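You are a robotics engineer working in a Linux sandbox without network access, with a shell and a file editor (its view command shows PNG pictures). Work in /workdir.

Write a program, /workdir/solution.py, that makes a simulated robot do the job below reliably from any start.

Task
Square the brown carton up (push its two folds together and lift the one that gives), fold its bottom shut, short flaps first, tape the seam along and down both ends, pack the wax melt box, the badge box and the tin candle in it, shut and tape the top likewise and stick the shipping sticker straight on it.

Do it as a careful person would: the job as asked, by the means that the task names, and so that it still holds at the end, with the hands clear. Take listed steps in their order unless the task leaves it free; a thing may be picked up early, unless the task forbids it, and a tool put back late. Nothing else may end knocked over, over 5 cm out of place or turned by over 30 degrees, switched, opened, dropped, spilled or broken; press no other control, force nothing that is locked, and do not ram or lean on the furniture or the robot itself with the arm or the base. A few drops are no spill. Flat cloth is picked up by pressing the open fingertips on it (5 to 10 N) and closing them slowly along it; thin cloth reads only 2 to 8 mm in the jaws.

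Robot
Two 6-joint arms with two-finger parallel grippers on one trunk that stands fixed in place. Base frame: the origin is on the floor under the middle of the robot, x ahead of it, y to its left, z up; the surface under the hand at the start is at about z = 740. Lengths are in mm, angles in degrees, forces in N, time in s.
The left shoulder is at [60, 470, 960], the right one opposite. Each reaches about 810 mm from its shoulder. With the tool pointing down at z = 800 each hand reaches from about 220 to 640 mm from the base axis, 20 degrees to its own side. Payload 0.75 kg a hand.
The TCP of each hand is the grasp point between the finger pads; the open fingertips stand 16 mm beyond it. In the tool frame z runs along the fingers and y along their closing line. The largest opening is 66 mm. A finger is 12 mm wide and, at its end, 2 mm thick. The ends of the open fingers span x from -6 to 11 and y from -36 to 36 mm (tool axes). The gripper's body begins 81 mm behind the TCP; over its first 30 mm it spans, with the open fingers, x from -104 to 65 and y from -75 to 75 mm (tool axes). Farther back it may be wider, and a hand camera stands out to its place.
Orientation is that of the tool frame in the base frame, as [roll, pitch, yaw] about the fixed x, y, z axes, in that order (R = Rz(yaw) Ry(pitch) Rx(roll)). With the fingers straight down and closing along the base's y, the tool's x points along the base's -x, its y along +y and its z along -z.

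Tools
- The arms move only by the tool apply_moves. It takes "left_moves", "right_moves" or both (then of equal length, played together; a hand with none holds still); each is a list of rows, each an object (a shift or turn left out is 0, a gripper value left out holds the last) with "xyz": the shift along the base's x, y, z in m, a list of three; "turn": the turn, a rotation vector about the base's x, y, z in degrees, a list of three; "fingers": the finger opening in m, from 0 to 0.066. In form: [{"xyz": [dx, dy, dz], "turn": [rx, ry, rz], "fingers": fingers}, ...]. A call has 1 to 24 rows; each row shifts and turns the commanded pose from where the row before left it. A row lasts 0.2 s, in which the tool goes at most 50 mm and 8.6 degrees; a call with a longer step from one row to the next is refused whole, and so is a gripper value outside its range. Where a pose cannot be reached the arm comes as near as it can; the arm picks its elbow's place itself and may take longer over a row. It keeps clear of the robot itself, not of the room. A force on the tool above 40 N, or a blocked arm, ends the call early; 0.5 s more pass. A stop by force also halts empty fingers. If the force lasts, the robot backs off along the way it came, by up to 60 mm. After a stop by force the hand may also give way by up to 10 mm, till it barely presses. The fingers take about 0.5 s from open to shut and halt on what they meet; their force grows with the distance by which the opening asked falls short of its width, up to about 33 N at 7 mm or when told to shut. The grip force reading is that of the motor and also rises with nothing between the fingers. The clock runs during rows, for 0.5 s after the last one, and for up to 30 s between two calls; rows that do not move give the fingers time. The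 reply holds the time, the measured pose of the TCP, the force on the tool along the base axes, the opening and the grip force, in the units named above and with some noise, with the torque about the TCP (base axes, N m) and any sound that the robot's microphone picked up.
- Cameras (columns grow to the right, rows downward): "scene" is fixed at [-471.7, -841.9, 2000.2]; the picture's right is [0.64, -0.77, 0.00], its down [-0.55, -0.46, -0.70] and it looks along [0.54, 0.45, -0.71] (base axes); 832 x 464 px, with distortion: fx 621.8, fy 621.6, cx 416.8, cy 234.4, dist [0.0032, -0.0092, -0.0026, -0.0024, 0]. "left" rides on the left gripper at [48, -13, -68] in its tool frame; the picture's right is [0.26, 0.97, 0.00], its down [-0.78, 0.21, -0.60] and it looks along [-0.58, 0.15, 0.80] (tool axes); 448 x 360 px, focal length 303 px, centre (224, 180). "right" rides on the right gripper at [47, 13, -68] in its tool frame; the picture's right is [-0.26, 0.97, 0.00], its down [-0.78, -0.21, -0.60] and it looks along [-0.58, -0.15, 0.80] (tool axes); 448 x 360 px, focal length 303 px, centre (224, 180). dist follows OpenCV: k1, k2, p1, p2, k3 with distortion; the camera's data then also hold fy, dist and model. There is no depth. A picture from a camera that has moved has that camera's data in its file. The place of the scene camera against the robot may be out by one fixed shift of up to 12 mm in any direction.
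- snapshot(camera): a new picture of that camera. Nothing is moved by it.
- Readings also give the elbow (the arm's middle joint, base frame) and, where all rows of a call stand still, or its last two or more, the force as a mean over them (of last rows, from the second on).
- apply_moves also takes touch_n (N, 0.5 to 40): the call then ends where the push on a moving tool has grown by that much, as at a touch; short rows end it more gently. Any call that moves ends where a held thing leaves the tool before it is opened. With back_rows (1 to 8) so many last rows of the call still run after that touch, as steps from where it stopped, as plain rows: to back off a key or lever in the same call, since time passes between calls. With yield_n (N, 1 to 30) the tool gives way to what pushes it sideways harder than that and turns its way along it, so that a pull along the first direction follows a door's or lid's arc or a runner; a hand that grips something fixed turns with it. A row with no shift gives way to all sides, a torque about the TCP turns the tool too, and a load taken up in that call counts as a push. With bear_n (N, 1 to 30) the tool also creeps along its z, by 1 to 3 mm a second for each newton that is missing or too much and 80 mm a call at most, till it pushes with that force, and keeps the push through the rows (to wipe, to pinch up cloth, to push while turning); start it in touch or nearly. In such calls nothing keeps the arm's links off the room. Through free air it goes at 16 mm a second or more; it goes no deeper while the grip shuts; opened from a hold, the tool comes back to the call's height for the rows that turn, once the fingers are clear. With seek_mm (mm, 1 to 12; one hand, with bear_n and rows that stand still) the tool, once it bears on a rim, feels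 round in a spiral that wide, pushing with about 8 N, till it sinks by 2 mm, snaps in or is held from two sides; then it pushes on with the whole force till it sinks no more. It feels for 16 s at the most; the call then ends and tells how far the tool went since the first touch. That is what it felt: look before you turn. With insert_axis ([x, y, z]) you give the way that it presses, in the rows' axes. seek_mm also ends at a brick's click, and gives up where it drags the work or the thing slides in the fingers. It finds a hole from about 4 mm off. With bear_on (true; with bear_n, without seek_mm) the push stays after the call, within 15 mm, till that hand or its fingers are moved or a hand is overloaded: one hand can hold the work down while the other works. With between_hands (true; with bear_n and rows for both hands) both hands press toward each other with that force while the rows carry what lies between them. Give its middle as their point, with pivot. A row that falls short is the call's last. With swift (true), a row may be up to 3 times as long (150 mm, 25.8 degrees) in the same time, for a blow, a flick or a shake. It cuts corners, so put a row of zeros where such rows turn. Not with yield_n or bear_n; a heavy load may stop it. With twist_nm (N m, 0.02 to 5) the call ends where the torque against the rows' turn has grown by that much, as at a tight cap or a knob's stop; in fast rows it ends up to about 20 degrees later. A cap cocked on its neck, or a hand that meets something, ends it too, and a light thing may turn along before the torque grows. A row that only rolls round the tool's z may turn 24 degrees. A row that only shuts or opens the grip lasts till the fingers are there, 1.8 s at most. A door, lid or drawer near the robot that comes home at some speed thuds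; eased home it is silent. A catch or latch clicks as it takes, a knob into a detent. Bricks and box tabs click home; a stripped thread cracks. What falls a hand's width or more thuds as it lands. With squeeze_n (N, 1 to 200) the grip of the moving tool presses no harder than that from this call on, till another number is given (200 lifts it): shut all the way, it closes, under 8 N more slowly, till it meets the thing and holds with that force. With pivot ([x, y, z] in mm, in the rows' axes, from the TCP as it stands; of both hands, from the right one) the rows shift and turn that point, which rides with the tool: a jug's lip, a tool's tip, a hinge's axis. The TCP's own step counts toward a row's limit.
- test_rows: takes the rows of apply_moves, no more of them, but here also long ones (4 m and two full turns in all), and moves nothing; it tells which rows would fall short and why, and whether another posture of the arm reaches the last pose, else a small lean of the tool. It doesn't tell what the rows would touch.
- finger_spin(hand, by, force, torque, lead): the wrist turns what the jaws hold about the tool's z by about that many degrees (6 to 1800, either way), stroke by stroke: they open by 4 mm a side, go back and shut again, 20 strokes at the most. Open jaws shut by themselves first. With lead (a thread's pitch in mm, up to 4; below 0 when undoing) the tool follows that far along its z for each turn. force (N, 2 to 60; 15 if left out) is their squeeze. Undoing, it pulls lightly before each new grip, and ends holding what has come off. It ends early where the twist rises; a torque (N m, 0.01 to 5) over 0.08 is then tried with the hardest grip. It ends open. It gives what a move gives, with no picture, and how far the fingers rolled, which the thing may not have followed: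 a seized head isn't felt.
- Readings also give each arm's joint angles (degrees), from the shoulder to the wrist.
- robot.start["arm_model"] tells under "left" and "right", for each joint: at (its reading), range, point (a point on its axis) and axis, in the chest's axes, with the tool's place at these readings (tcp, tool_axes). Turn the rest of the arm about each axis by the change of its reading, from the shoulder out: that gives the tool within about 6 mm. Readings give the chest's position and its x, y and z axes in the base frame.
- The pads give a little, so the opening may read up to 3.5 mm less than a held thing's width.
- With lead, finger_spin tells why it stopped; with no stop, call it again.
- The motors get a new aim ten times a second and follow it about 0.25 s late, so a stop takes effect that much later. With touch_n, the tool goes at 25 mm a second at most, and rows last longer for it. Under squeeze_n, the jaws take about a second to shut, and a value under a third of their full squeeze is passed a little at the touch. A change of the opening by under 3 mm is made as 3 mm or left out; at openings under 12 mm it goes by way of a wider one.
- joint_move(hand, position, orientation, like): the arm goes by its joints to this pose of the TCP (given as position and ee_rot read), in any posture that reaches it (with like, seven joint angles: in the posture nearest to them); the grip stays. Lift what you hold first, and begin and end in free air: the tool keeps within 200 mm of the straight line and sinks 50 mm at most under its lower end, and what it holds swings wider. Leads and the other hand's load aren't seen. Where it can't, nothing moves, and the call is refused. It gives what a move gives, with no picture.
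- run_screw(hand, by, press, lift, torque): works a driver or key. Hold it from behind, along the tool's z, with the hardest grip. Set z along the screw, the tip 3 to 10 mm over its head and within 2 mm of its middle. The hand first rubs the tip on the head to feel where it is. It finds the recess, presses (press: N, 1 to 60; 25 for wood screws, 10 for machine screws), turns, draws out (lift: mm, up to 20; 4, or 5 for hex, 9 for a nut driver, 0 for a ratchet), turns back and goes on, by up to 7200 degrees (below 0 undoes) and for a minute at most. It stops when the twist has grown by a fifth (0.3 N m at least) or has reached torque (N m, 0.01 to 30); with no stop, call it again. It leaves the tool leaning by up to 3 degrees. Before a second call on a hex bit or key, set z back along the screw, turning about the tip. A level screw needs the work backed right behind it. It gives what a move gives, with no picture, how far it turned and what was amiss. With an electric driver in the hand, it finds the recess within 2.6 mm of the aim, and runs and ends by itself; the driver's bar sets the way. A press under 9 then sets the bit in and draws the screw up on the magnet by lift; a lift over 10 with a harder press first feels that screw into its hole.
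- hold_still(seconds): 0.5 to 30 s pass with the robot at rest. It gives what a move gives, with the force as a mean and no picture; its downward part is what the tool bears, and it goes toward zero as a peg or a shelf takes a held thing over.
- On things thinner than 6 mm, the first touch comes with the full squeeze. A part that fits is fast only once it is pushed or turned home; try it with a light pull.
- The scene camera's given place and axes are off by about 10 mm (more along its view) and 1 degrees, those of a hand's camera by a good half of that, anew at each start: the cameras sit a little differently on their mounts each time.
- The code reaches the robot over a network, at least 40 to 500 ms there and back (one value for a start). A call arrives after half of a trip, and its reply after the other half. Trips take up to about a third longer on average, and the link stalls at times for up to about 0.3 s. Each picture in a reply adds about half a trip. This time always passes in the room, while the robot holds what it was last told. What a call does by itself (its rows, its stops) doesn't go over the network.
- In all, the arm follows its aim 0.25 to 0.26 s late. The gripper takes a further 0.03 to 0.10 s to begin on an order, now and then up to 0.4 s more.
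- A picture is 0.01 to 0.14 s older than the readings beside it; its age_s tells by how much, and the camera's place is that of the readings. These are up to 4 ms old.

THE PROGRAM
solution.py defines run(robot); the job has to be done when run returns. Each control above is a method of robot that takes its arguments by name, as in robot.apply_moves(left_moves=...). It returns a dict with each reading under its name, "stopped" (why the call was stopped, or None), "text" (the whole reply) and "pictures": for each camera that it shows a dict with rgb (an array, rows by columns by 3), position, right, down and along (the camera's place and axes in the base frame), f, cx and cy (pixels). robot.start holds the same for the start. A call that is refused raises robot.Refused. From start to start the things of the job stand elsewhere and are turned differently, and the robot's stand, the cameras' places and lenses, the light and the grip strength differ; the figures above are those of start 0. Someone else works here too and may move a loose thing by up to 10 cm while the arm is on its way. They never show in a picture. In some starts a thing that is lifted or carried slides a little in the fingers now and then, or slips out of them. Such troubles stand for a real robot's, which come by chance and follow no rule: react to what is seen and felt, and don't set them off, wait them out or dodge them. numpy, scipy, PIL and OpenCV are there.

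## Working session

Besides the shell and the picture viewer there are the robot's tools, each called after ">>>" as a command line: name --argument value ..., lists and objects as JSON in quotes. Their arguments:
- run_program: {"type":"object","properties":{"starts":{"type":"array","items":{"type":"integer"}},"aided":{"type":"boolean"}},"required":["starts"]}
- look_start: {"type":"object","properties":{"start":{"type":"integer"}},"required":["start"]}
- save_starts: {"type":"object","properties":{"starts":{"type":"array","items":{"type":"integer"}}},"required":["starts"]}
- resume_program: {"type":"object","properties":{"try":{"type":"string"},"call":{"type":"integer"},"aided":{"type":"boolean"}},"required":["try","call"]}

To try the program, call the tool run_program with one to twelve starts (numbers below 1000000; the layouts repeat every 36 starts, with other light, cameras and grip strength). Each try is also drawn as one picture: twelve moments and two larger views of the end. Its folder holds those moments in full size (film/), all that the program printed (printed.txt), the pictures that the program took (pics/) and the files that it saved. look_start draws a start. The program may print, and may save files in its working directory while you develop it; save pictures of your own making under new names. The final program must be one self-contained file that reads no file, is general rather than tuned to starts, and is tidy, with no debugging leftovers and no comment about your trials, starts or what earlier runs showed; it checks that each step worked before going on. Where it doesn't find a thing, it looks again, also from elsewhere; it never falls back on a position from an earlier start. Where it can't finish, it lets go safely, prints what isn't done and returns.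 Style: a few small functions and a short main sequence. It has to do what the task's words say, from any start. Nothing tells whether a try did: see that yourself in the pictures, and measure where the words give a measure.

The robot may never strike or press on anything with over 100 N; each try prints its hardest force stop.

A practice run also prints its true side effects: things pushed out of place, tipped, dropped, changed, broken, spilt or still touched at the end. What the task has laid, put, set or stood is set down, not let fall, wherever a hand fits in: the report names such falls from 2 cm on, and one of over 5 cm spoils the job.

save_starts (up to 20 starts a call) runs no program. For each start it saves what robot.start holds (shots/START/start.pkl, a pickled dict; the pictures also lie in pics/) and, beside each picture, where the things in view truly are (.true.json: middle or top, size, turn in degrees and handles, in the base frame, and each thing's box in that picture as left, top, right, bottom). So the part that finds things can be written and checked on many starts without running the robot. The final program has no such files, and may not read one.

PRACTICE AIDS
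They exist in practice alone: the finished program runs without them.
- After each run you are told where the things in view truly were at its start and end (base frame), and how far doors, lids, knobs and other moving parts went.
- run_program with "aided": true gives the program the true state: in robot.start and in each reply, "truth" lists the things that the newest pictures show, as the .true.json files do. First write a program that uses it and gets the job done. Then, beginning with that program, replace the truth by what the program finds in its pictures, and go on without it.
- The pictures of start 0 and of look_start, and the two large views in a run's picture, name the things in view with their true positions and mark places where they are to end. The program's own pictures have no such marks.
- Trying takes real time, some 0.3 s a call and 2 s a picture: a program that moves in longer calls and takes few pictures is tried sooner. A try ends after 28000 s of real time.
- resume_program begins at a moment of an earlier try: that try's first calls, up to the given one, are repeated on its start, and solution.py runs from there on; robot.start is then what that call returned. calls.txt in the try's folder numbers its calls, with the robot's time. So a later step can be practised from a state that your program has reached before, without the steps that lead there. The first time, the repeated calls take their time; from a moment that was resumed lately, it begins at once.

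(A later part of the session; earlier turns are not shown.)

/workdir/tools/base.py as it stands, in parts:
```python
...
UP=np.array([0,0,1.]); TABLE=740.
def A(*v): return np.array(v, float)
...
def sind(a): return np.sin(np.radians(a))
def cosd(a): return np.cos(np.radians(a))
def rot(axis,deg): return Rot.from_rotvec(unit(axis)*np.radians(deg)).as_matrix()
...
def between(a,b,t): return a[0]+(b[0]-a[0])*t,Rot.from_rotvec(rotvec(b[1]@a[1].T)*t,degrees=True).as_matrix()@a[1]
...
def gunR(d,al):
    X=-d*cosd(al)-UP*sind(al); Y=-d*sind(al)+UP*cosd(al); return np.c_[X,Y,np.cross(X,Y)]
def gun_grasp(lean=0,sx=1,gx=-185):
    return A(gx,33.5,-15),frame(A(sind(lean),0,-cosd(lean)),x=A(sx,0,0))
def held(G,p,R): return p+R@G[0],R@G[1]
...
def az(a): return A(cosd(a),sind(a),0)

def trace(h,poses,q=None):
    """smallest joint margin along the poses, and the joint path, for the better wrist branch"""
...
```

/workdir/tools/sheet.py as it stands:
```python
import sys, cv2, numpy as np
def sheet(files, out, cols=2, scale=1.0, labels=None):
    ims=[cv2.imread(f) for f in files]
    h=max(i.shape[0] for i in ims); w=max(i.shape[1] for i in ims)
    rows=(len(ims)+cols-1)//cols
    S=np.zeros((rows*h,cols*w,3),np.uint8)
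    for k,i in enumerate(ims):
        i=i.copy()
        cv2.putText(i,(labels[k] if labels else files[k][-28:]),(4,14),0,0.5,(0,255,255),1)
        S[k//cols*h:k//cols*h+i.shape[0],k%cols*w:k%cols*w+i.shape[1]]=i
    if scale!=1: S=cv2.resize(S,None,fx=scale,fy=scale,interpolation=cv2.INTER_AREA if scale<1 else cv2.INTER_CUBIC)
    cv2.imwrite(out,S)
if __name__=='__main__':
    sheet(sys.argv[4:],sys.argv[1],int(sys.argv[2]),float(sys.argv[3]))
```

View /workdir/view/a.png

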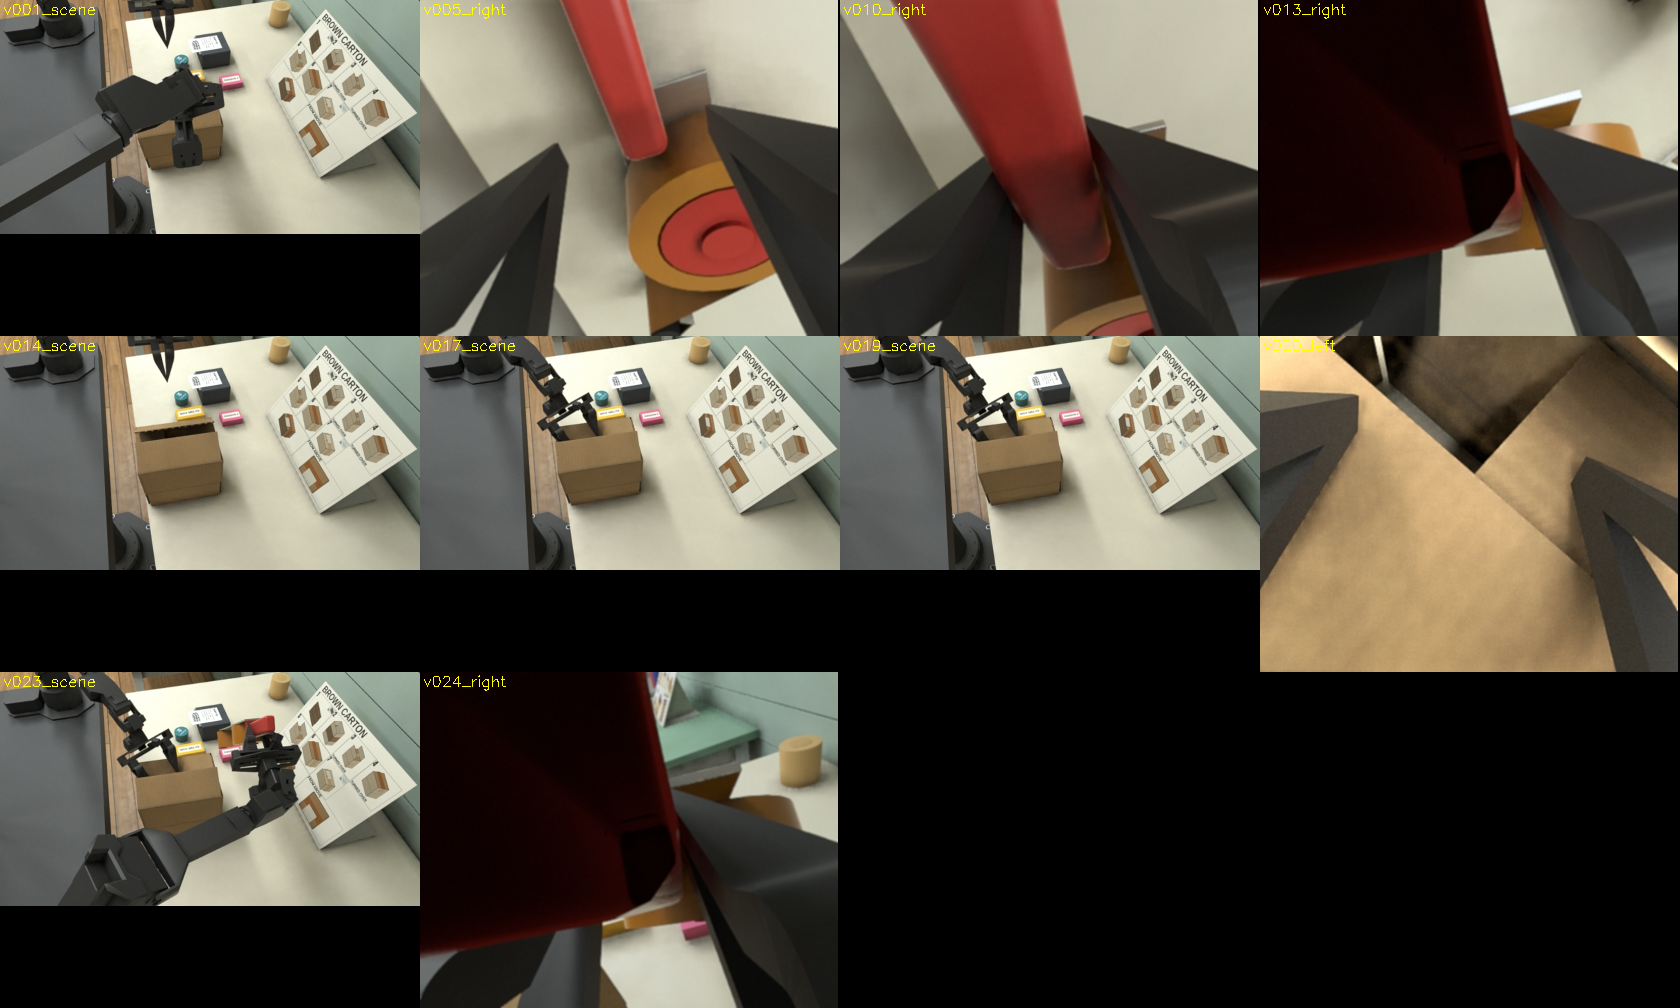

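```bash
cd /workdir
cat >> tools/base.py <<'E'
GUNPTS=np.array([[x,y,z] for z in (-29,27) for x,y in [(12.5*cosd(a),12.5*sind(a)) for a in range(0,360,30)]+[(-108.5+53.5*cosd(a),59.5+53.5*sind(a)) for a in range(0,360,30)]]+[[-187,18,-29],[-187,72,-29],[-294,33,-15]])
def raise_path(G,o,Rg,Rup,shift=np.zeros(3),n=10):
    """hand poses that raise the lying gun (roller at o) with its lowest point on the table"""
    out=[]; g0=o+Rg@G[0]
    for t in np.linspace(0,1,n+1):
        R=between((o,Rg),(o,Rup),t)[1]; r=g0+shift*t-R@G[0]
        r[2]=TABLE-(GUNPTS@R.T)[:,2].min()+2*min(1,t*4)+30*max(0,t-.6)/.4
        out.append(held(G,r,R))
    return out
E
cat > /tmp/k2.py <<'E'
exec(open('/workdir/tools/base.py').read())
u=az(-4); w=np.cross(UP,u); c=A(389,-69,920.5); d=-u
for lean in (0,20):
  GG=gun_grasp(lean,-1,-184)
  G=lambda a,z,al:held(GG,c+a*u+z*UP,gunR(d,al))
  path=[G(150,20,86),G(150,-50,86),G(121,-50,86),G(121,5,86),G(100,13,80),G(0,13,60),G(-100,13,45),G(-121,0,42),G(-121,-50,42)]
  for pos,yaw in (((456,-646),7),((483,-416),10),((506,-491),-8)):
    Rg=rot(UP,yaw); o=A(*pos,769)+Rg@A(141.5,-50.5,0)
    for ha in (0,20,40,60,80):
        P=raise_path(GG,o,Rg,gunR(az(ha+90),75))
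        m1,Q=trace('right',P); up=(P[-1][0]+100*UP,P[-1][1]); m2,Q=trace('right',P+[up]+path)
        low=min((p+R@A(x,y,-97))[2] for p,R in P for x,y in ((-104,0),(65,0),(0,75),(0,-75)))
        print(lean,pos,ha,round(m1),round(m2),round(low),np.round(Q[0]),np.round(Q[-1]),P[-1][0]-216*P[-1][1][:,2])
E
python3 /tmp/k2.py
```

```text
0 (456, -646) 0 34 15 830 [-29.  30. 107.   0.  43. -36.] [ 70.  -1. 145. 160.  56. -36.] [ 199.9 -668.1  970.5]
0 (456, -646) 20 34 15 846 [-29.  30. 107.   0.  43. -36.] [ 70.  -1. 145. 160.  56. -36.] [ 212.9 -741.9  970.5]
0 (456, -646) 40 25 15 851 [-29.  30. 107.   0.  43. -36.] [ 70.  -1. 145. 160.  56. -36.] [ 250.4 -806.9  970.5]
0 (456, -646) 60 12 12 851 [-29.  30. 107.   0.  43. -36.] [ 70.  -1. 145. 160.  56. -36.] [ 307.9 -855.1  970.5]
0 (456, -646) 80 -1 -4 851 [-29.  30. 107.   0.  43. -36.] [ 70.  -1. 145. 160.  56. -36.] [ 378.4 -880.8  970.5]
0 (483, -416) 0 -5 -21 827 [  4.  27. 112.   0.  40.  -6.] [ 70.  -1. 145. 160.  56. -36.] [ 228.1 -440.1  970.5]
0 (483, -416) 20 23 15 844 [  4.  27. 112.   0.  40.  -6.] [ 70.  -1. 145. 160.  56. -36.] [ 241.1 -514.   970.5]
0 (483, -416) 40 34 15 851 [  4.  27. 112.   0.  40.  -6.] [ 70.  -1. 145. 160.  56. -36.] [ 278.6 -579.   970.5]
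0 (483, -416) 60 36 15 851 [  4.  27. 112.   0.  40.  -6.] [ 70.  -1. 145. 160.  56. -36.] [ 336.1 -627.2  970.5]
0 (483, -416) 80 24 15 851 [  4.  27. 112.   0.  40.  -6.] [ 70.  -1. 145. 160.  56. -36.] [ 406.6 -652.8  970.5]
0 (506, -491) 0 5 5 843 [ -5.  30. 108.  -0.  42.   3.] [ 70.  -1. 145. 160.  56. -36.] [ 245.5 -501.9  970.5]
0 (506, -491) 20 30 15 851 [ -5.  30. 108.  -0.  42.   3.] [ 70.  -1. 145. 160.  56. -36.] [ 258.6 -575.8  970.5]
0 (506, -491) 40 40 15 851 [ -5.  30. 108.  -0.  42.   3.] [ 70.  -1. 145. 160.  56. -36.] [ 296.1 -640.8  970.5]
0 (506, -491) 60 32 15 851 [ -5.  30. 108.  -0.  42.   3.] [ 70.  -1. 145. 160.  56. -36.] [ 353.5 -689.   970.5]
0 (506, -491) 80 19 15 851 [ -5.  30. 108.  -0.  42.   3.] [ 70.  -1. 145. 160.  56. -36.] [ 424.  -714.6  970.5]
20 (456, -646) 0 35 -44 823 [-36.  25. 121.  36.  23. -75.] [ 84.  -9. 141. 205.  30. -69.] [ 212.9 -648.9 1041.8]
20 (456, -646) 20 44 -44 823 [-36.  25. 121.  36.  23. -75.] [ 84.  -9. 141. 205.  30. -69.] [ 218.6 -719.5 1041.8]
20 (456, -646) 40 43 -44 823 [-36.  25. 121.  36.  23. -75.] [ 84.  -9. 141. 205.  30. -69.] [ 248.1 -783.9 1041.8]
20 (456, -646) 60 29 -44 823 [-36.  25. 121.  36.  23. -75.] [ 84.  -9. 141. 205.  30. -69.] [ 297.8 -834.3 1041.8]
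20 (456, -646) 80 14 -44 823 [-36.  25. 121.  36.  23. -75.] [ 84.  -9. 141. 205.  30. -69.] [ 361.8 -864.6 1041.8]
20 (483, -416) 0 9 -44 823 [   3.   21.  129. -166.  -10.  160.] [ 84.  -9. 141. 205.  30. -69.] [ 241.1 -421.  1041.8]
20 (483, -416) 20 26 -44 823 [  3.  21. 129.  14.  10. -20.] [ 84.  -9. 141. 205.  30. -69.] [ 246.8 -491.6 1041.8]
20 (483, -416) 40 35 -44 823 [  3.  21. 129.  14.  10. -20.] [ 84.  -9. 141. 205.  30. -69.] [ 276.3 -555.9 1041.8]
20 (483, -416) 60 48 -44 823 [  3.  21. 129.  14.  10. -20.] [ 84.  -9. 141. 205.  30. -69.] [ 326.1 -606.3 1041.8]
20 (483, -416) 80 40 -44 823 [  3.  21. 129.  14.  10. -20.] [ 84.  -9. 141. 205.  30. -69.] [ 390.  -636.7 1041.8]
20 (506, -491) 0 -8 -44 823 [ -4.  23. 126.  -7.  12.  11.] [ 84.  -9. 141. 205.  30. -69.] [ 258.6 -482.8 1041.8]
20 (506, -491) 20 32 -44 823 [ -4.  23. 126.  -7.  12.  11.] [ 84.  -9. 141. 205.  30. -69.] [ 264.3 -553.4 1041.8]
20 (506, -491) 40 44 -44 823 [ -4.  23. 126.  -7.  12.  11.] [ 84.  -9. 141. 205.  30. -69.] [ 293.8 -617.7 1041.8]
20 (506, -491) 60 47 -44 823 [ -4.  23. 126.  -7.  12.  11.] [ 84.  -9. 141. 205.  30. -69.] [ 343.5 -668.1 1041.8]
20 (506, -491) 80 33 -44 823 [ -4.  23. 126.  -7.  12.  11.] [ 84.  -9. 141. 205.  30. -69.] [ 407.5 -698.5 1041.8]
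```

```bash
cd /workdir; wc -l tools/*.py; cat tools/base.py
```

```text
  236 tools/base.py
  115 tools/base_old.py
   30 tools/cal1.py
   24 tools/e1.py
   17 tools/e10.py
   26 tools/e11.py
   14 tools/e12.py
   23 tools/e13.py
   18 tools/e14.py
   34 tools/e15.py
   43 tools/e16.py
   38 tools/e17.py
   29 tools/e18.py
   16 tools/e19.py
   22 tools/e2.py
   36 tools/e20.py
   12 tools/e21.py
   36 tools/e22.py
   19 tools/e23.py
   25 tools/e24.py
   33 tools/e25.py
   11 tools/e26.py
   33 tools/e27.py
   20 tools/e28.py
   14 tools/e29.py
   19 tools/e3.py
   11 tools/e30.py
   23 tools/e31.py
   21 tools/e32.py
   24 tools/e4.py
   22 tools/e5.py
   29 tools/e6.py
   27 tools/e7.py
   15 tools/e8.py
   16 tools/e9.py
   21 tools/fric.py
   25 tools/fric2.py
   13 tools/kfit.py
   20 tools/layouts.py
   11 tools/o2.py
   19 tools/ortho.py
   14 tools/sheet.py
   23 tools/show.py
   58 tools/vis.py
 1335 total
import numpy as np, cv2, json, time, pickle
from scipy.spatial.transform import Rotation as Rot
np.set_printoptions(precision=1, suppress=True, linewidth=200)
UP=np.array([0,0,1.]); TABLE=740.
def A(*v): return np.array(v, float)
def unit(v): v=np.asarray(v,float); return v/np.linalg.norm(v)
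def sind(a): return np.sin(np.radians(a))
def cosd(a): return np.cos(np.radians(a))
def rot(axis,deg): return Rot.from_rotvec(unit(axis)*np.radians(deg)).as_matrix()
def rotvec(R): return Rot.from_matrix(R).as_rotvec(degrees=True)
def frame(z, x=None, y=None):
    z=unit(z)
    if y is not None:
        y=unit(np.asarray(y,float)-z*np.dot(y,z)); x=np.cross(y,z)
    else:
        x=unit(np.asarray(x,float)-z*np.dot(x,z)); y=np.cross(z,x)
    return np.c_[x,y,z]
DOWN=frame([0,0,-1],x=[-1,0,0])
SIDE={'left':1,'right':-1}
STIFF=A(72,380,300,30,115,30)
LIM=A([-175,175],[-104,70],[2,178],[-175,175],[-105,126],[-175,175])
def fk(h,q):
    """q: six angles as read (without the dummy third)."""
    s=SIDE[h]; Y=[0,1,0]; Z=[0,0,1]
    R=rot(Z,-s*q[0])@rot(Y,q[1]); p=A(60,470*s,960)+R@A(60,0,300); el=p
    R=R@rot(Y,q[2]); p=p+R@A(0,0,300); wr=p
    R=R@rot(Z,-s*q[3])@rot(Y,q[4])@rot(Z,-s*q[5])
    return p+R@A(0,0,200),R,el,wr
def ik(h,p,R):
    s=SIDE[h]; w=np.asarray(p)-200*R[:,2]-A(60,470*s,960)
    yaw=np.degrees(np.arctan2(w[1],w[0])); r=np.hypot(w[0],w[1]); d=np.linalg.norm(w); a=np.hypot(60,300)
    c=(d*d-a*a-300**2)/(2*a*300)
    if abs(c)>1: return []
    bend=np.degrees(np.arccos(c)); off=np.degrees(np.arctan2(60,300))
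    up=np.degrees(np.arctan2(r,w[2])-np.arctan2(300*sind(bend),a+300*cosd(bend)))
    q2,q3=up-off,bend+off
    M=(rot([0,0,1],yaw)@rot([0,1,0],q2+q3)).T@R
    e=Rot.from_matrix(M).as_euler('ZYZ',degrees=True)
    wrap=lambda a:(a+180)%360-180
    return [A(-s*yaw,q2,q3,-s*e[0],e[1],-s*e[2]),A(-s*yaw,q2,q3,wrap(-s*e[0]+180),-e[1],wrap(-s*e[2]+180))]
def jac(h,q):
    p,R=fk(h,q)[:2]; J=np.zeros((6,6))
    for i in range(6):
        d=np.zeros(6); d[i]=.01; p2,R2=fk(h,q+d)[:2]
        J[:3,i]=(p2-p)/1000/np.radians(.01); J[3:,i]=rotvec(R2@R.T)/.01
    return J
def margin(q): return min((q-LIM[:,0]).min(),(LIM[:,1]-q).min())
LOG=None
def log(*a):
    global LOG
    if LOG is None: LOG=open('log.txt','w')
    print(*a,file=LOG,flush=True)

def play_of(h,q):
    p,R,el,wr=fk(h,q); r=np.hypot(*((p+wr)/2-A(60,470*SIDE[h],0))[:2])/1000
    return A(0,2.4*r,.4,0,0,0),A(.12,.33+1.05*r,.3,.2,.25,.12)
def near_ik(h,p,R,q):
    S=ik(h,p,R)
    if not S: raise ValueError(f'out of reach {h} {p}')
    return min(S,key=lambda s:np.abs(s-q).sum())
def between(a,b,t): return a[0]+(b[0]-a[0])*t,Rot.from_rotvec(rotvec(b[1]@a[1].T)*t,degrees=True).as_matrix()@a[1]
def apart(a,b,step,turn): return int(max(1,np.ceil(max(np.linalg.norm(b[0]-a[0])/step,np.linalg.norm(rotvec(b[1]@a[1].T))/turn)-1e-6)))
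class Bot:
    """Poses are those of the point between the fingertips."""
    def __init__(s, robot):
        s.r=robot; s.last=robot.start; s.n=0; s.hist=[]; s.shots=[]; s.T={}; s.note(robot.start)
        s.tool={h:A(0,0,16) for h in SIDE}; s.load={h:(0,np.zeros(3)) for h in SIDE}; s.aim={}; s.push={}; s.goal={}; s.qd={}; s.way={}; s.bias={}; s.anchor={}; s.run={}
        for h in SIDE: s.bias[h]=np.zeros(6); s.sync(h)
    def sync(s,h):
        s.push[h]=np.zeros(3); q=s.q(h); s.qd[h]=q; s.anchor[h]=q.copy(); s.way[h]=np.zeros(6); s.run[h]=np.zeros(6); s.goal[h]=s.pose(h)
        s.aim[h]=fk(h,q-play_of(h,q)[0]-s.bias[h])[:2]
    def note(s,r):
        for t in r.get('truth') or []: s.T[t['name'].replace('brown carton ','')]=t
    def tcp(s,h): return np.array(s.last[h+'_position'],float), Rot.from_euler('xyz',s.last[h+'_ee_rot'],degrees=True).as_matrix()
    def pose(s,h): p,R=s.tcp(h); return p+16*R[:,2],R
    def at(s,h): return s.pose(h)[0]
    def q(s,h): return near_ik(h,*s.tcp(h),np.delete(s.last[h+'_joint angles'],2))
    def force(s,h): return np.array(s.last[h+'_contact_force'])
    def snap(s,cam,tag=''):
        r=s.r.snapshot(camera=cam); s.n+=1; s.note(r)
        pic=r['pictures'][cam]
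        s.shots.append(dict(n=s.n,cam=cam,tag=tag,pic={k:v for k,v in pic.items() if k!='rgb'},last={k:v for k,v in s.last.items() if k not in('pictures','truth','text')},truth=r.get('truth')))
        cv2.imwrite(f'v{s.n:03d}_{cam}.png',pic['rgb'][...,::-1])
        pickle.dump(s.shots,open('shots.pkl','wb'))
        tr={t['name'].replace('brown carton ',''):t for t in r.get('truth') or []}
        sh=lambda n:''.join(w[0] for w in n.split())
        c=tr.get('brown carton')
        log(f'  [{s.n}] snap',cam,tag,' '.join(sorted(f"{sh(n)}={t['now']:.0f}" for n,t in tr.items() if 'now' in t)), (c['centre'],c['yaw'],c['tilt']) if c else '')
        return pic
    def command(s,h,pose,F):
        q=near_ik(h,pose[0]-16*pose[1][:,2],pose[1],s.qd[h]); d=q-s.anchor[h]; m=np.abs(d)>.1
        s.run[h]=np.where(m,np.where(np.sign(d)==s.way[h],s.run[h],0)+np.abs(d),s.run[h])
        s.way[h]=np.where(m,np.sign(d),s.way[h]); s.anchor[h]=np.where(m,q,s.anchor[h]); s.qd[h]=q
        sag,hw=play_of(h,q)
        W=s.load[h][0]*UP; M=(np.cross(pose[1]@s.tool[h],F)+np.cross(pose[1]@s.load[h][1],W))/1000
        give=np.degrees(jac(h,q).T@np.r_[F+W,M]/STIFF) if F.any() or W.any() else 0
        return fk(h,q-sag-s.bias[h]+hw*s.way[h]+give)[:2]
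    def play(s,paths,step=40,turn=7,tag='',free=False,quiet=False,**kw):
        rows={h:[] for h in paths}
        for i in range(len(next(iter(paths.values())))):
            to={h:(np.asarray(paths[h][i][0],float),paths[h][i][1]) for h in paths}
            F={h:np.asarray(paths[h][i][3],float) if len(paths[h][i])>3 else np.zeros(3) for h in paths}
            n=max(max(apart(s.goal[h],to[h],step,turn),int(np.linalg.norm(F[h]-s.push[h])/3)) for h in paths)
            for k in range(1,n+1):
                aim={h:s.command(h,between(s.goal[h],to[h],k/n),s.push[h]+(F[h]-s.push[h])*k/n) for h in paths}
                m=max(apart(s.aim[h],aim[h],49,8.4) for h in paths)
                for h in paths:
                    row={'xyz':list((aim[h][0]-s.aim[h][0])/m/1000),'turn':list(rotvec(aim[h][1]@s.aim[h][1].T)/m)}
                    if len(paths[h][i])>2 and paths[h][i][2] is not None: row['fingers']=paths[h][i][2]/1000
                    rows[h]+=[row]*m; s.aim[h]=aim[h]
            s.goal.update(to); s.push.update(F)
        for i in range(0,len(next(iter(rows.values()))),24):
            s.last=s.r.apply_moves(**{h+'_moves':rows[h][i:i+24] for h in rows},**kw); s.n+=1
            st=s.last['stopped'] or ('short' if 'out of reach' in s.last['text'] else None)
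            if st: break
        for h in paths: s.hist.append((h,s.aim[h],s.tcp(h),s.q(h),s.force(h),np.array(s.last[h+'_ft_torque']),st,tag))
        extra=[l for l in s.last['text'].split('\n') if not l.startswith(('left_','right_','chest','time','stops so')) and 'joints allow' not in l]
        for h in paths:
            p,R=s.pose(h)
            if not quiet or st: log(f'[{s.n}]',tag,h[0],p,'e',p-s.goal[h][0],'F',np.round(s.force(h)).astype(int),'op',s.last[h+'_opening'],'q',np.round(s.q(h)).astype(int))
            if st: s.sync(h)
            elif free: s.bias[h]+=.7*(s.q(h)-s.qd[h])*(s.run[h]>.8)
        if extra: log('    ',' | '.join(extra)[:300])
        return st
    def go(s,h,p=None,R=None,f=None,F=(0,0,0),**kw):
        return s.play({h:[(s.goal[h][0] if p is None else p,s.goal[h][1] if R is None else R,f,F)]},**kw)
    def by(s,h,d,**kw): return s.go(h,s.goal[h][0]+d,**kw)
    def grip(s,h,f,n=4,**kw): return s.play({h:[(*s.goal[h],f)]*n},tag='grip',**kw)
    def trim(s,h,tol=1.2,axis=None,n=3):
        for i in range(n):
            e=s.at(h)-s.goal[h][0]
            if (np.linalg.norm(e) if axis is None else abs(e@axis))<tol: break
            d=s.qd[h]-s.q(h); m=np.abs(d)>.12
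            s.bias[h]-=np.where(m&(np.sign(d)==s.way[h]),d*.8,0); s.way[h]=np.where(m,np.sign(d),s.way[h])
            s.go(h,tag='trim',quiet=True)
        log('   trim',h[0],i,s.at(h)-s.goal[h][0])
    def feel(s,h,d,reach,lag=3.5,step=2):
        d=unit(d)
        for i in range(int(reach/step)):
            if s.by(h,step*d,quiet=True): break
            if (s.goal[h][0]-s.at(h))@d>lag: break
        log(f'[{s.n}] feel',h[0],s.at(h),'e',s.at(h)-s.goal[h][0],'F',s.force(h))
        return s.at(h)
    def touch(s,hs,d,reach,step=1):
        """small steps along d until each hand stalls under a growing force; where they stand then"""
        d=unit(d); seen={h:[(s.at(h)@d,-s.force(h)@d)] for h in hs}; out={}
        for i in range(int(reach/step)):
            go=[h for h in hs if h not in out]
            if not go: break
            st=s.play({h:[(s.goal[h][0]+d*step,s.goal[h][1])] for h in go},quiet=True)
            for h in go:
                seen[h].append((s.at(h)@d,-s.force(h)@d)); x,f=np.array(seen[h]).T
                rise=f[-1]-np.median(f[:-2]) if i>1 else 0
                if st or rise>14 or rise>5.5 and x[-1]-x[-3]<.6*step:
                    out[h]=s.at(h); log(f'[{s.n}] touch',h[0],s.at(h),np.diff(x)[-6:],f[-6:])
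        return out
    def jump(s,h,p,R,like=None):
        q=near_ik(h,p-16*R[:,2],R,s.qd[h] if like is None else like); a=fk(h,q-play_of(h,q)[0])[:2]
        s.last=s.r.joint_move(hand=h,position=list(a[0]),orientation=list(Rot.from_matrix(a[1]).as_euler('xyz',degrees=True)),like=list(np.insert(q,2,0))); s.n+=1
        s.bias[h]=np.zeros(6); s.sync(h); s.aim[h]=a
        log(f'[{s.n}] jump',h,s.at(h),'e',s.at(h)-p,'q',np.round(s.q(h)).astype(int),s.last['stopped'] or '')
def best(h,p,Rs):
    sc=[max([margin(q) for q in ik(h,p-16*R[:,2],R)[:1]] or [-99]) for R in Rs]; log('margins',np.round(sc)); return Rs[int(np.argmax(sc))]
def view_pose(h,at,look,d,roll):
    s=SIDE[h]; look=unit(look); C=frame(look,x=roll)
    M=np.c_[unit([0.26*s,0.97,0]),unit([-.78,.21*s,-.6]),unit([-.58,.15*s,.8])]
    R=Rot.from_matrix(C@M.T).as_matrix(); p=at+d*.12*C[:,1]-d*look-R@A(48,-13*s,-68)
    return p+16*R[:,2],R
def look(b,h,at,lk,d,tag=''):
    c=[]
    for r in range(0,360,15):
        p,R=view_pose(h,at,lk,d,A(cosd(r),sind(r),.3*cosd(r+40)))
        S=ik(h,p-16*R[:,2],R)
        if S and p[2]>815 and (p-216*R[:,2])[2]>900 and (p-216*R[:,2])[0]>190: c.append((min(margin(S[0]),30)-abs(S[0][3])*.1-abs(S[0][5])*.03,r,p,R,S[0]))
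    if not c: log('no view'); return
    _,r,p,R,q=max(c,key=lambda x:x[0]); b.jump(h,p,R,like=q); return b.snap(h,tag)
def gunR(d,al):
    X=-d*cosd(al)-UP*sind(al); Y=-d*sind(al)+UP*cosd(al); return np.c_[X,Y,np.cross(X,Y)]
def gun_grasp(lean=0,sx=1,gx=-185):
    return A(gx,33.5,-15),frame(A(sind(lean),0,-cosd(lean)),x=A(sx,0,0))
def held(G,p,R): return p+R@G[0],R@G[1]
def truth_box(b,snap='scene',tag=''):
    """body frame of the carton: origin in the middle of the front wall's inner face; axes u,v,n"""
    b.T={}; T=b.T
    for cam in [snap]+[c for c in ('scene','right','left') if c!=snap]:
        b.snap(cam,tag)
        if any(n in T for n in ('left wall','right wall','back wall')) and sum('flap' in n for n in T)>=3: break
    else:
        log('   box not seen'); return getattr(b,'B',None)
    th=[T[n]['now'] if n!='back wall' else 180-T[n]['now'] for n in ('left wall','right wall','back wall') if n in T][0]
    e=A(cosd(th),0,sind(th)); H=[A(-105,0,0),A(105,0,0),A(105,0,0)+150*e,A(-105,0,0)+150*e]; M=[];W=[]; fl={}
    for k,n in enumerate(['front','right','back','left']):
        d=unit(H[(k+1)%4]-H[k]); c=(H[k]+H[(k+1)%4])/2+1.75*np.cross([0,1,0],d); key='brown carton' if k==0 else n+' wall'
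        if key in T: M.append(c); W.append(T[key]['centre'])
        for end,sg in (('top',1),('bottom',-1)):
            t=T.get(f'{n} {end} flap')
            if t: M.append(c+sg*A(0,(51,47)[k%2],0)); W.append(t['pivot']); fl[n+' '+end]=t['now']
    M=np.array(M);W=np.array(W); R=Rot.align_vectors(W-W.mean(0),M-M.mean(0))[0].as_matrix(); o=W.mean(0)-R@M.mean(0)
    c=o+R@(75*e)
    log('   box o',o,'c',c,'u az %.1f'%np.degrees(np.arctan2(R[1,0],R[0,0])),'uz %.2f vz %.2f'%(R[2,0],R[2,1]),'th',th)
    b.B=dict(o=o,R=R,th=th,c=c,flaps=fl); return b.B
def az(a): return A(cosd(a),sind(a),0)

def trace(h,poses,q=None):
    """smallest joint margin along the poses, and the joint path, for the better wrist branch"""
    out=[]
    for q0 in (ik(h,poses[0][0]-16*poses[0][1][:,2],poses[0][1]) if q is None else [q]):
        Q=[q0]
        for a,c in zip(poses,poses[1:]):
            n=apart(a,c,30,10)
            for k in range(1,n+1):
                p,R=between(a,c,k/n); S=ik(h,p-16*R[:,2],R)
                if not S: Q.append(LIM[:,1]+99); break
                S=[Q[-1]+(x-Q[-1]+180)%360-180 for x in S]; Q.append(min(S,key=lambda x:np.abs(x-Q[-1]).sum()))
        out.append((min(margin(x) for x in Q),np.array(Q)))
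    return max(out,key=lambda x:x[0]) if out else (-999,None)

GG=gun_grasp(0,-1,-191)
def gun_in_hand(b):
    b.tool['right']=GG[1].T@(-GG[0])+A(0,0,16); b.load['right']=(4,GG[1].T@(A(-115,50,0)-GG[0])+A(0,0,16))
def gunlog(b,cam='scene'):
    b.T={}; b.snap(cam); t=b.T.get('red tape gun')
    p,R=b.pose('right'); Rg=R@GG[1].T; o=p-Rg@GG[0]
    log('   read roller',o,'centre',o+Rg@A(-141.5,50.5,0),'X',Rg[:,0]*100)
    if t: log('   true centre',t['centre'],'X',unit(np.array(t['centre'])-t['handles'][0])*100 if 'handles' in t else '',t['yaw'],t['tilt'],[(k,v) for k,v in t.items() if k not in('name','centre','size','yaw','tilt','foot_top_z','handles','box')])
    for n,t in b.T.items():
        if 'tape' in n and 'gun' not in n: log('   ',t)
GUNPTS=np.array([[x,y,z] for z in (-29,27) for x,y in [(12.5*cosd(a),12.5*sind(a)) for a in range(0,360,30)]+[(-108.5+53.5*cosd(a),59.5+53.5*sind(a)) for a in range(0,360,30)]]+[[-187,18,-29],[-187,72,-29],[-294,33,-15]])
def raise_path(G,o,Rg,Rup,shift=np.zeros(3),n=10):
    """hand poses that raise the lying gun (roller at o) with its lowest point on the table"""
    out=[]; g0=o+Rg@G[0]
    for t in np.linspace(0,1,n+1):
        R=between((o,Rg),(o,Rup),t)[1]; r=g0+shift*t-R@G[0]
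        r[2]=TABLE-(GUNPTS@R.T)[:,2].min()+2*min(1,t*4)+30*max(0,t-.6)/.4
        out.append(held(G,r,R))
    return out
```

```bash
cd /workdir; cat tools/e31.py; echo ------; cat tools/e32.py; echo -----; cat tools/lg; cat tools/show.py; ls runs | tail -5
```

```text
def run(robot):
    b=Bot(robot); B=truth_box(b)
    u=unit(B['R'][:,0]*A(1,1,0)); a0=np.degrees(np.arctan2(u[1],u[0])); c0=B['c']*A(1,1,0)+970*UP; c1=A(385,-70,970)
    def pose(t,sx): u=az(a0*(1-t)); return c0+(c1-c0)*t-76.7*np.cross(UP,u),frame(-UP,x=sx*u)
    m,Q,sx=max([(*trace('right',[pose(t,sx) for t in (0,.3,.6,1)]),sx) for sx in (1,-1)],key=lambda x:x[0]); log(m,Q[0],Q[-1])
    b.by('left',A(0,120,20)); b.by('right',A(0,-30,40),f=50)
    p,R=pose(0,sx); b.go('right',p+70*UP,R,50,free=True); b.go('right',p,step=20,free=True); b.grip('right',0); truth_box(b)
    b.play({'right':[(pose(t,sx)[0]+3*UP,pose(t,sx)[1]) for t in (0,.2,.4,.6,.8,1)]+[pose(1,sx)]},step=15,turn=6); truth_box(b)
    b.grip('right',40); b.by('right',50*UP); B=truth_box(b)
    u=unit(B['R'][:,0]*A(1,1,0)); w=np.cross(UP,u); c=B['c']*A(1,1,0)+917*UP
    def at(h,ph,r=58,off=7): s=SIDE[h]; return c+s*w*75+r*(-s*w*sind(ph)+UP*cosd(ph))+off*(s*w*cosd(ph)+UP*sind(ph))
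    RS={h:frame(-s*w*sind(35)-UP*cosd(35),x=-s*w) for h,s in SIDE.items()}
    for h in SIDE:
        p=at(h,0,off=35)+60*UP; m,Q=trace(h,[(p,RS[h])]+[(at(h,a),RS[h]) for a in (0,45,90)]); log(h,m,Q[0],b.q(h)); b.go(h,p,RS[h],0)
    b.play({h:[(at(h,0,off=25),RS[h],0)] for h in SIDE},free=True); truth_box(b)
    F={h:0 for h in SIDE}
    for a in (0,8,16,28,40,52,64,76,88):
        n={h:-s*w*cosd(a)-UP*sind(a) for h,s in SIDE.items()}
        b.play({h:[(at(h,a),RS[h],0,n[h]*(min(7,a/2)+F[h]))] for h in SIDE},step=8,tag=f'ph{a}')
        for h in SIDE: F[h]=np.clip(F[h]+.3*(b.goal[h][0]-b.at(h))@n[h],-4,7)
        if a in (16,40,64,88): truth_box(b)
    robot.hold_still(seconds=15)
    b.play({h:[(at(h,a,off=9),RS[h]) for a in (75,60,45,30)]+[(at(h,30)+A(0,40*SIDE[h],70),RS[h])] for h in SIDE},step=10); truth_box(b)
------
def run(robot):
    b=Bot(robot); B=truth_box(b)
    u=unit(B['R'][:,0]*A(1,1,0)); w=np.cross(UP,u); c=B['c']*A(1,1,0)+920.5*UP
    Rg=rot(UP,7); o=A(456,-646,769)+Rg@A(141.5,-50.5,0); p,R=held(GG,o,Rg)
    b.go('right',A(400,-400,1040),DOWN,50); b.jump('right',p+200*UP,R)
    b.go('right',p+60*UP,R,50,free=True); gunlog(b,'right')
    t=b.T['red tape gun']; Rg=rot(UP,t['yaw']); p,R=held(GG,A(*t['centre'])+Rg@A(141.5,-50.5,0),Rg)
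    b.go('right',p+30*UP,R,50,free=True); b.go('right',p,R,50,step=15,free=True)
    b.grip('right',0,6); gun_in_hand(b)
    b.by('right',100*UP,step=15,tag='lift'); gunlog(b,'right')
    b.by('right',200*UP,free=True)
    d=-u; G=lambda a,z,al:held(GG,c+a*u+z*UP,gunR(d,al))
    path=[G(150,-50,92),G(121,-50,92),G(121,5,90),G(100,13,80),G(0,13,60),G(-100,13,45),G(-121,0,42),G(-121,-50,42)]
    m,Q=trace('right',path); log(m,Q[0],Q[-1])
    pre=held(GG,c+150*u-190*w+20*UP,gunR(d,92)); m,Q=trace('right',[b.goal['right'],pre]+path,b.q('right')); log('direct',m,Q[-1])
    b.go('right',*pre,free=True,tag='upright'); gunlog(b,'right'); gunlog(b)
    la=rot(UP,125)@u; RL=frame(-la*sind(50)-UP*cosd(50),x=-la)
    b.go('left',c-30*u+75*UP,RL,66,free=True)
    b.go('left',c-30*u+3*UP,F=-8*UP,step=8); truth_box(b)
    b.go('left',F=-16*UP); truth_box(b); b.snap('left')
    b.go('right',*held(GG,c+150*u+20*UP,gunR(d,92)),free=True); b.go('right',*path[0],free=True); gunlog(b); gunlog(b,'right')
-----
#!/bin/bash
cat $(ls -d /workdir/runs/${1}* | tail -1)/log.txt | tr -s ' ' | sed 's/\[ /[/g; s/the commanded pose now.*got//; s/the force on the tool changed by as much as was asked/TOUCH/'
import sys,glob,os
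sys.path.insert(0,'/workdir/tools')
from sheet import sheet
import cv2,numpy as np
# usage: show.py [run|-] cols width n n n ...   (n: picture numbers; 'all', 'scene', 'left', 'right')
run=sorted(glob.glob('/workdir/runs/*'))[-1] if sys.argv[1]=='-' else glob.glob(f'/workdir/runs/{sys.argv[1]}*')[0]
cols=int(sys.argv[2]); W=int(sys.argv[3]); fs=sorted(glob.glob(run+'/v*_*.png')); sel=[]
for a in sys.argv[4:]:
    if a=='all': sel+=[f for f in fs if '/000_' not in f]
    elif a=='film': sel+=sorted(glob.glob(run+'/film/*.png'))
    elif a in('scene','left','right'): sel+=[f for f in fs if a in os.path.basename(f) and '/000_' not in f]
    elif '-' in a:
        lo,hi=a.rstrip('slr').split('-'); c=a[-1] if a[-1] in 'slr' else ''
        sel+=[f for f in fs if int(lo)<=int(os.path.basename(f).split('_')[0][1:])<=int(hi) and os.path.basename(f).split('_')[1].startswith(c)]
    else: sel+=[f for f in fs if int(os.path.basename(f).split('_')[0][1:])==int(a)]
ims=[]
for f in sel:
    i=cv2.imread(f); h=int(W*(0.56 if all('scene' in g or 'film' in g for g in sel) else 0.8)); k=min(W/i.shape[1],h/i.shape[0])
    i=cv2.resize(i,None,fx=k,fy=k,interpolation=cv2.INTER_AREA if k<1 else cv2.INTER_CUBIC)
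    o=np.zeros((h,W,3),np.uint8); o[:min(h,i.shape[0]),:min(W,i.shape[1])]=i[:h,:W]
    cv2.putText(o,os.path.basename(f)[:-4],(3,14),0,0.5,(0,255,255),1); ims.append(o)
while len(ims)%cols: ims.append(ims[0]*0)
cv2.imwrite('/workdir/view/a.png',np.vstack([np.hstack(ims[i:i+cols]) for i in range(0,len(ims),cols)]))
042_start33
043_start33
044_start33
045_start33
046_start33
```

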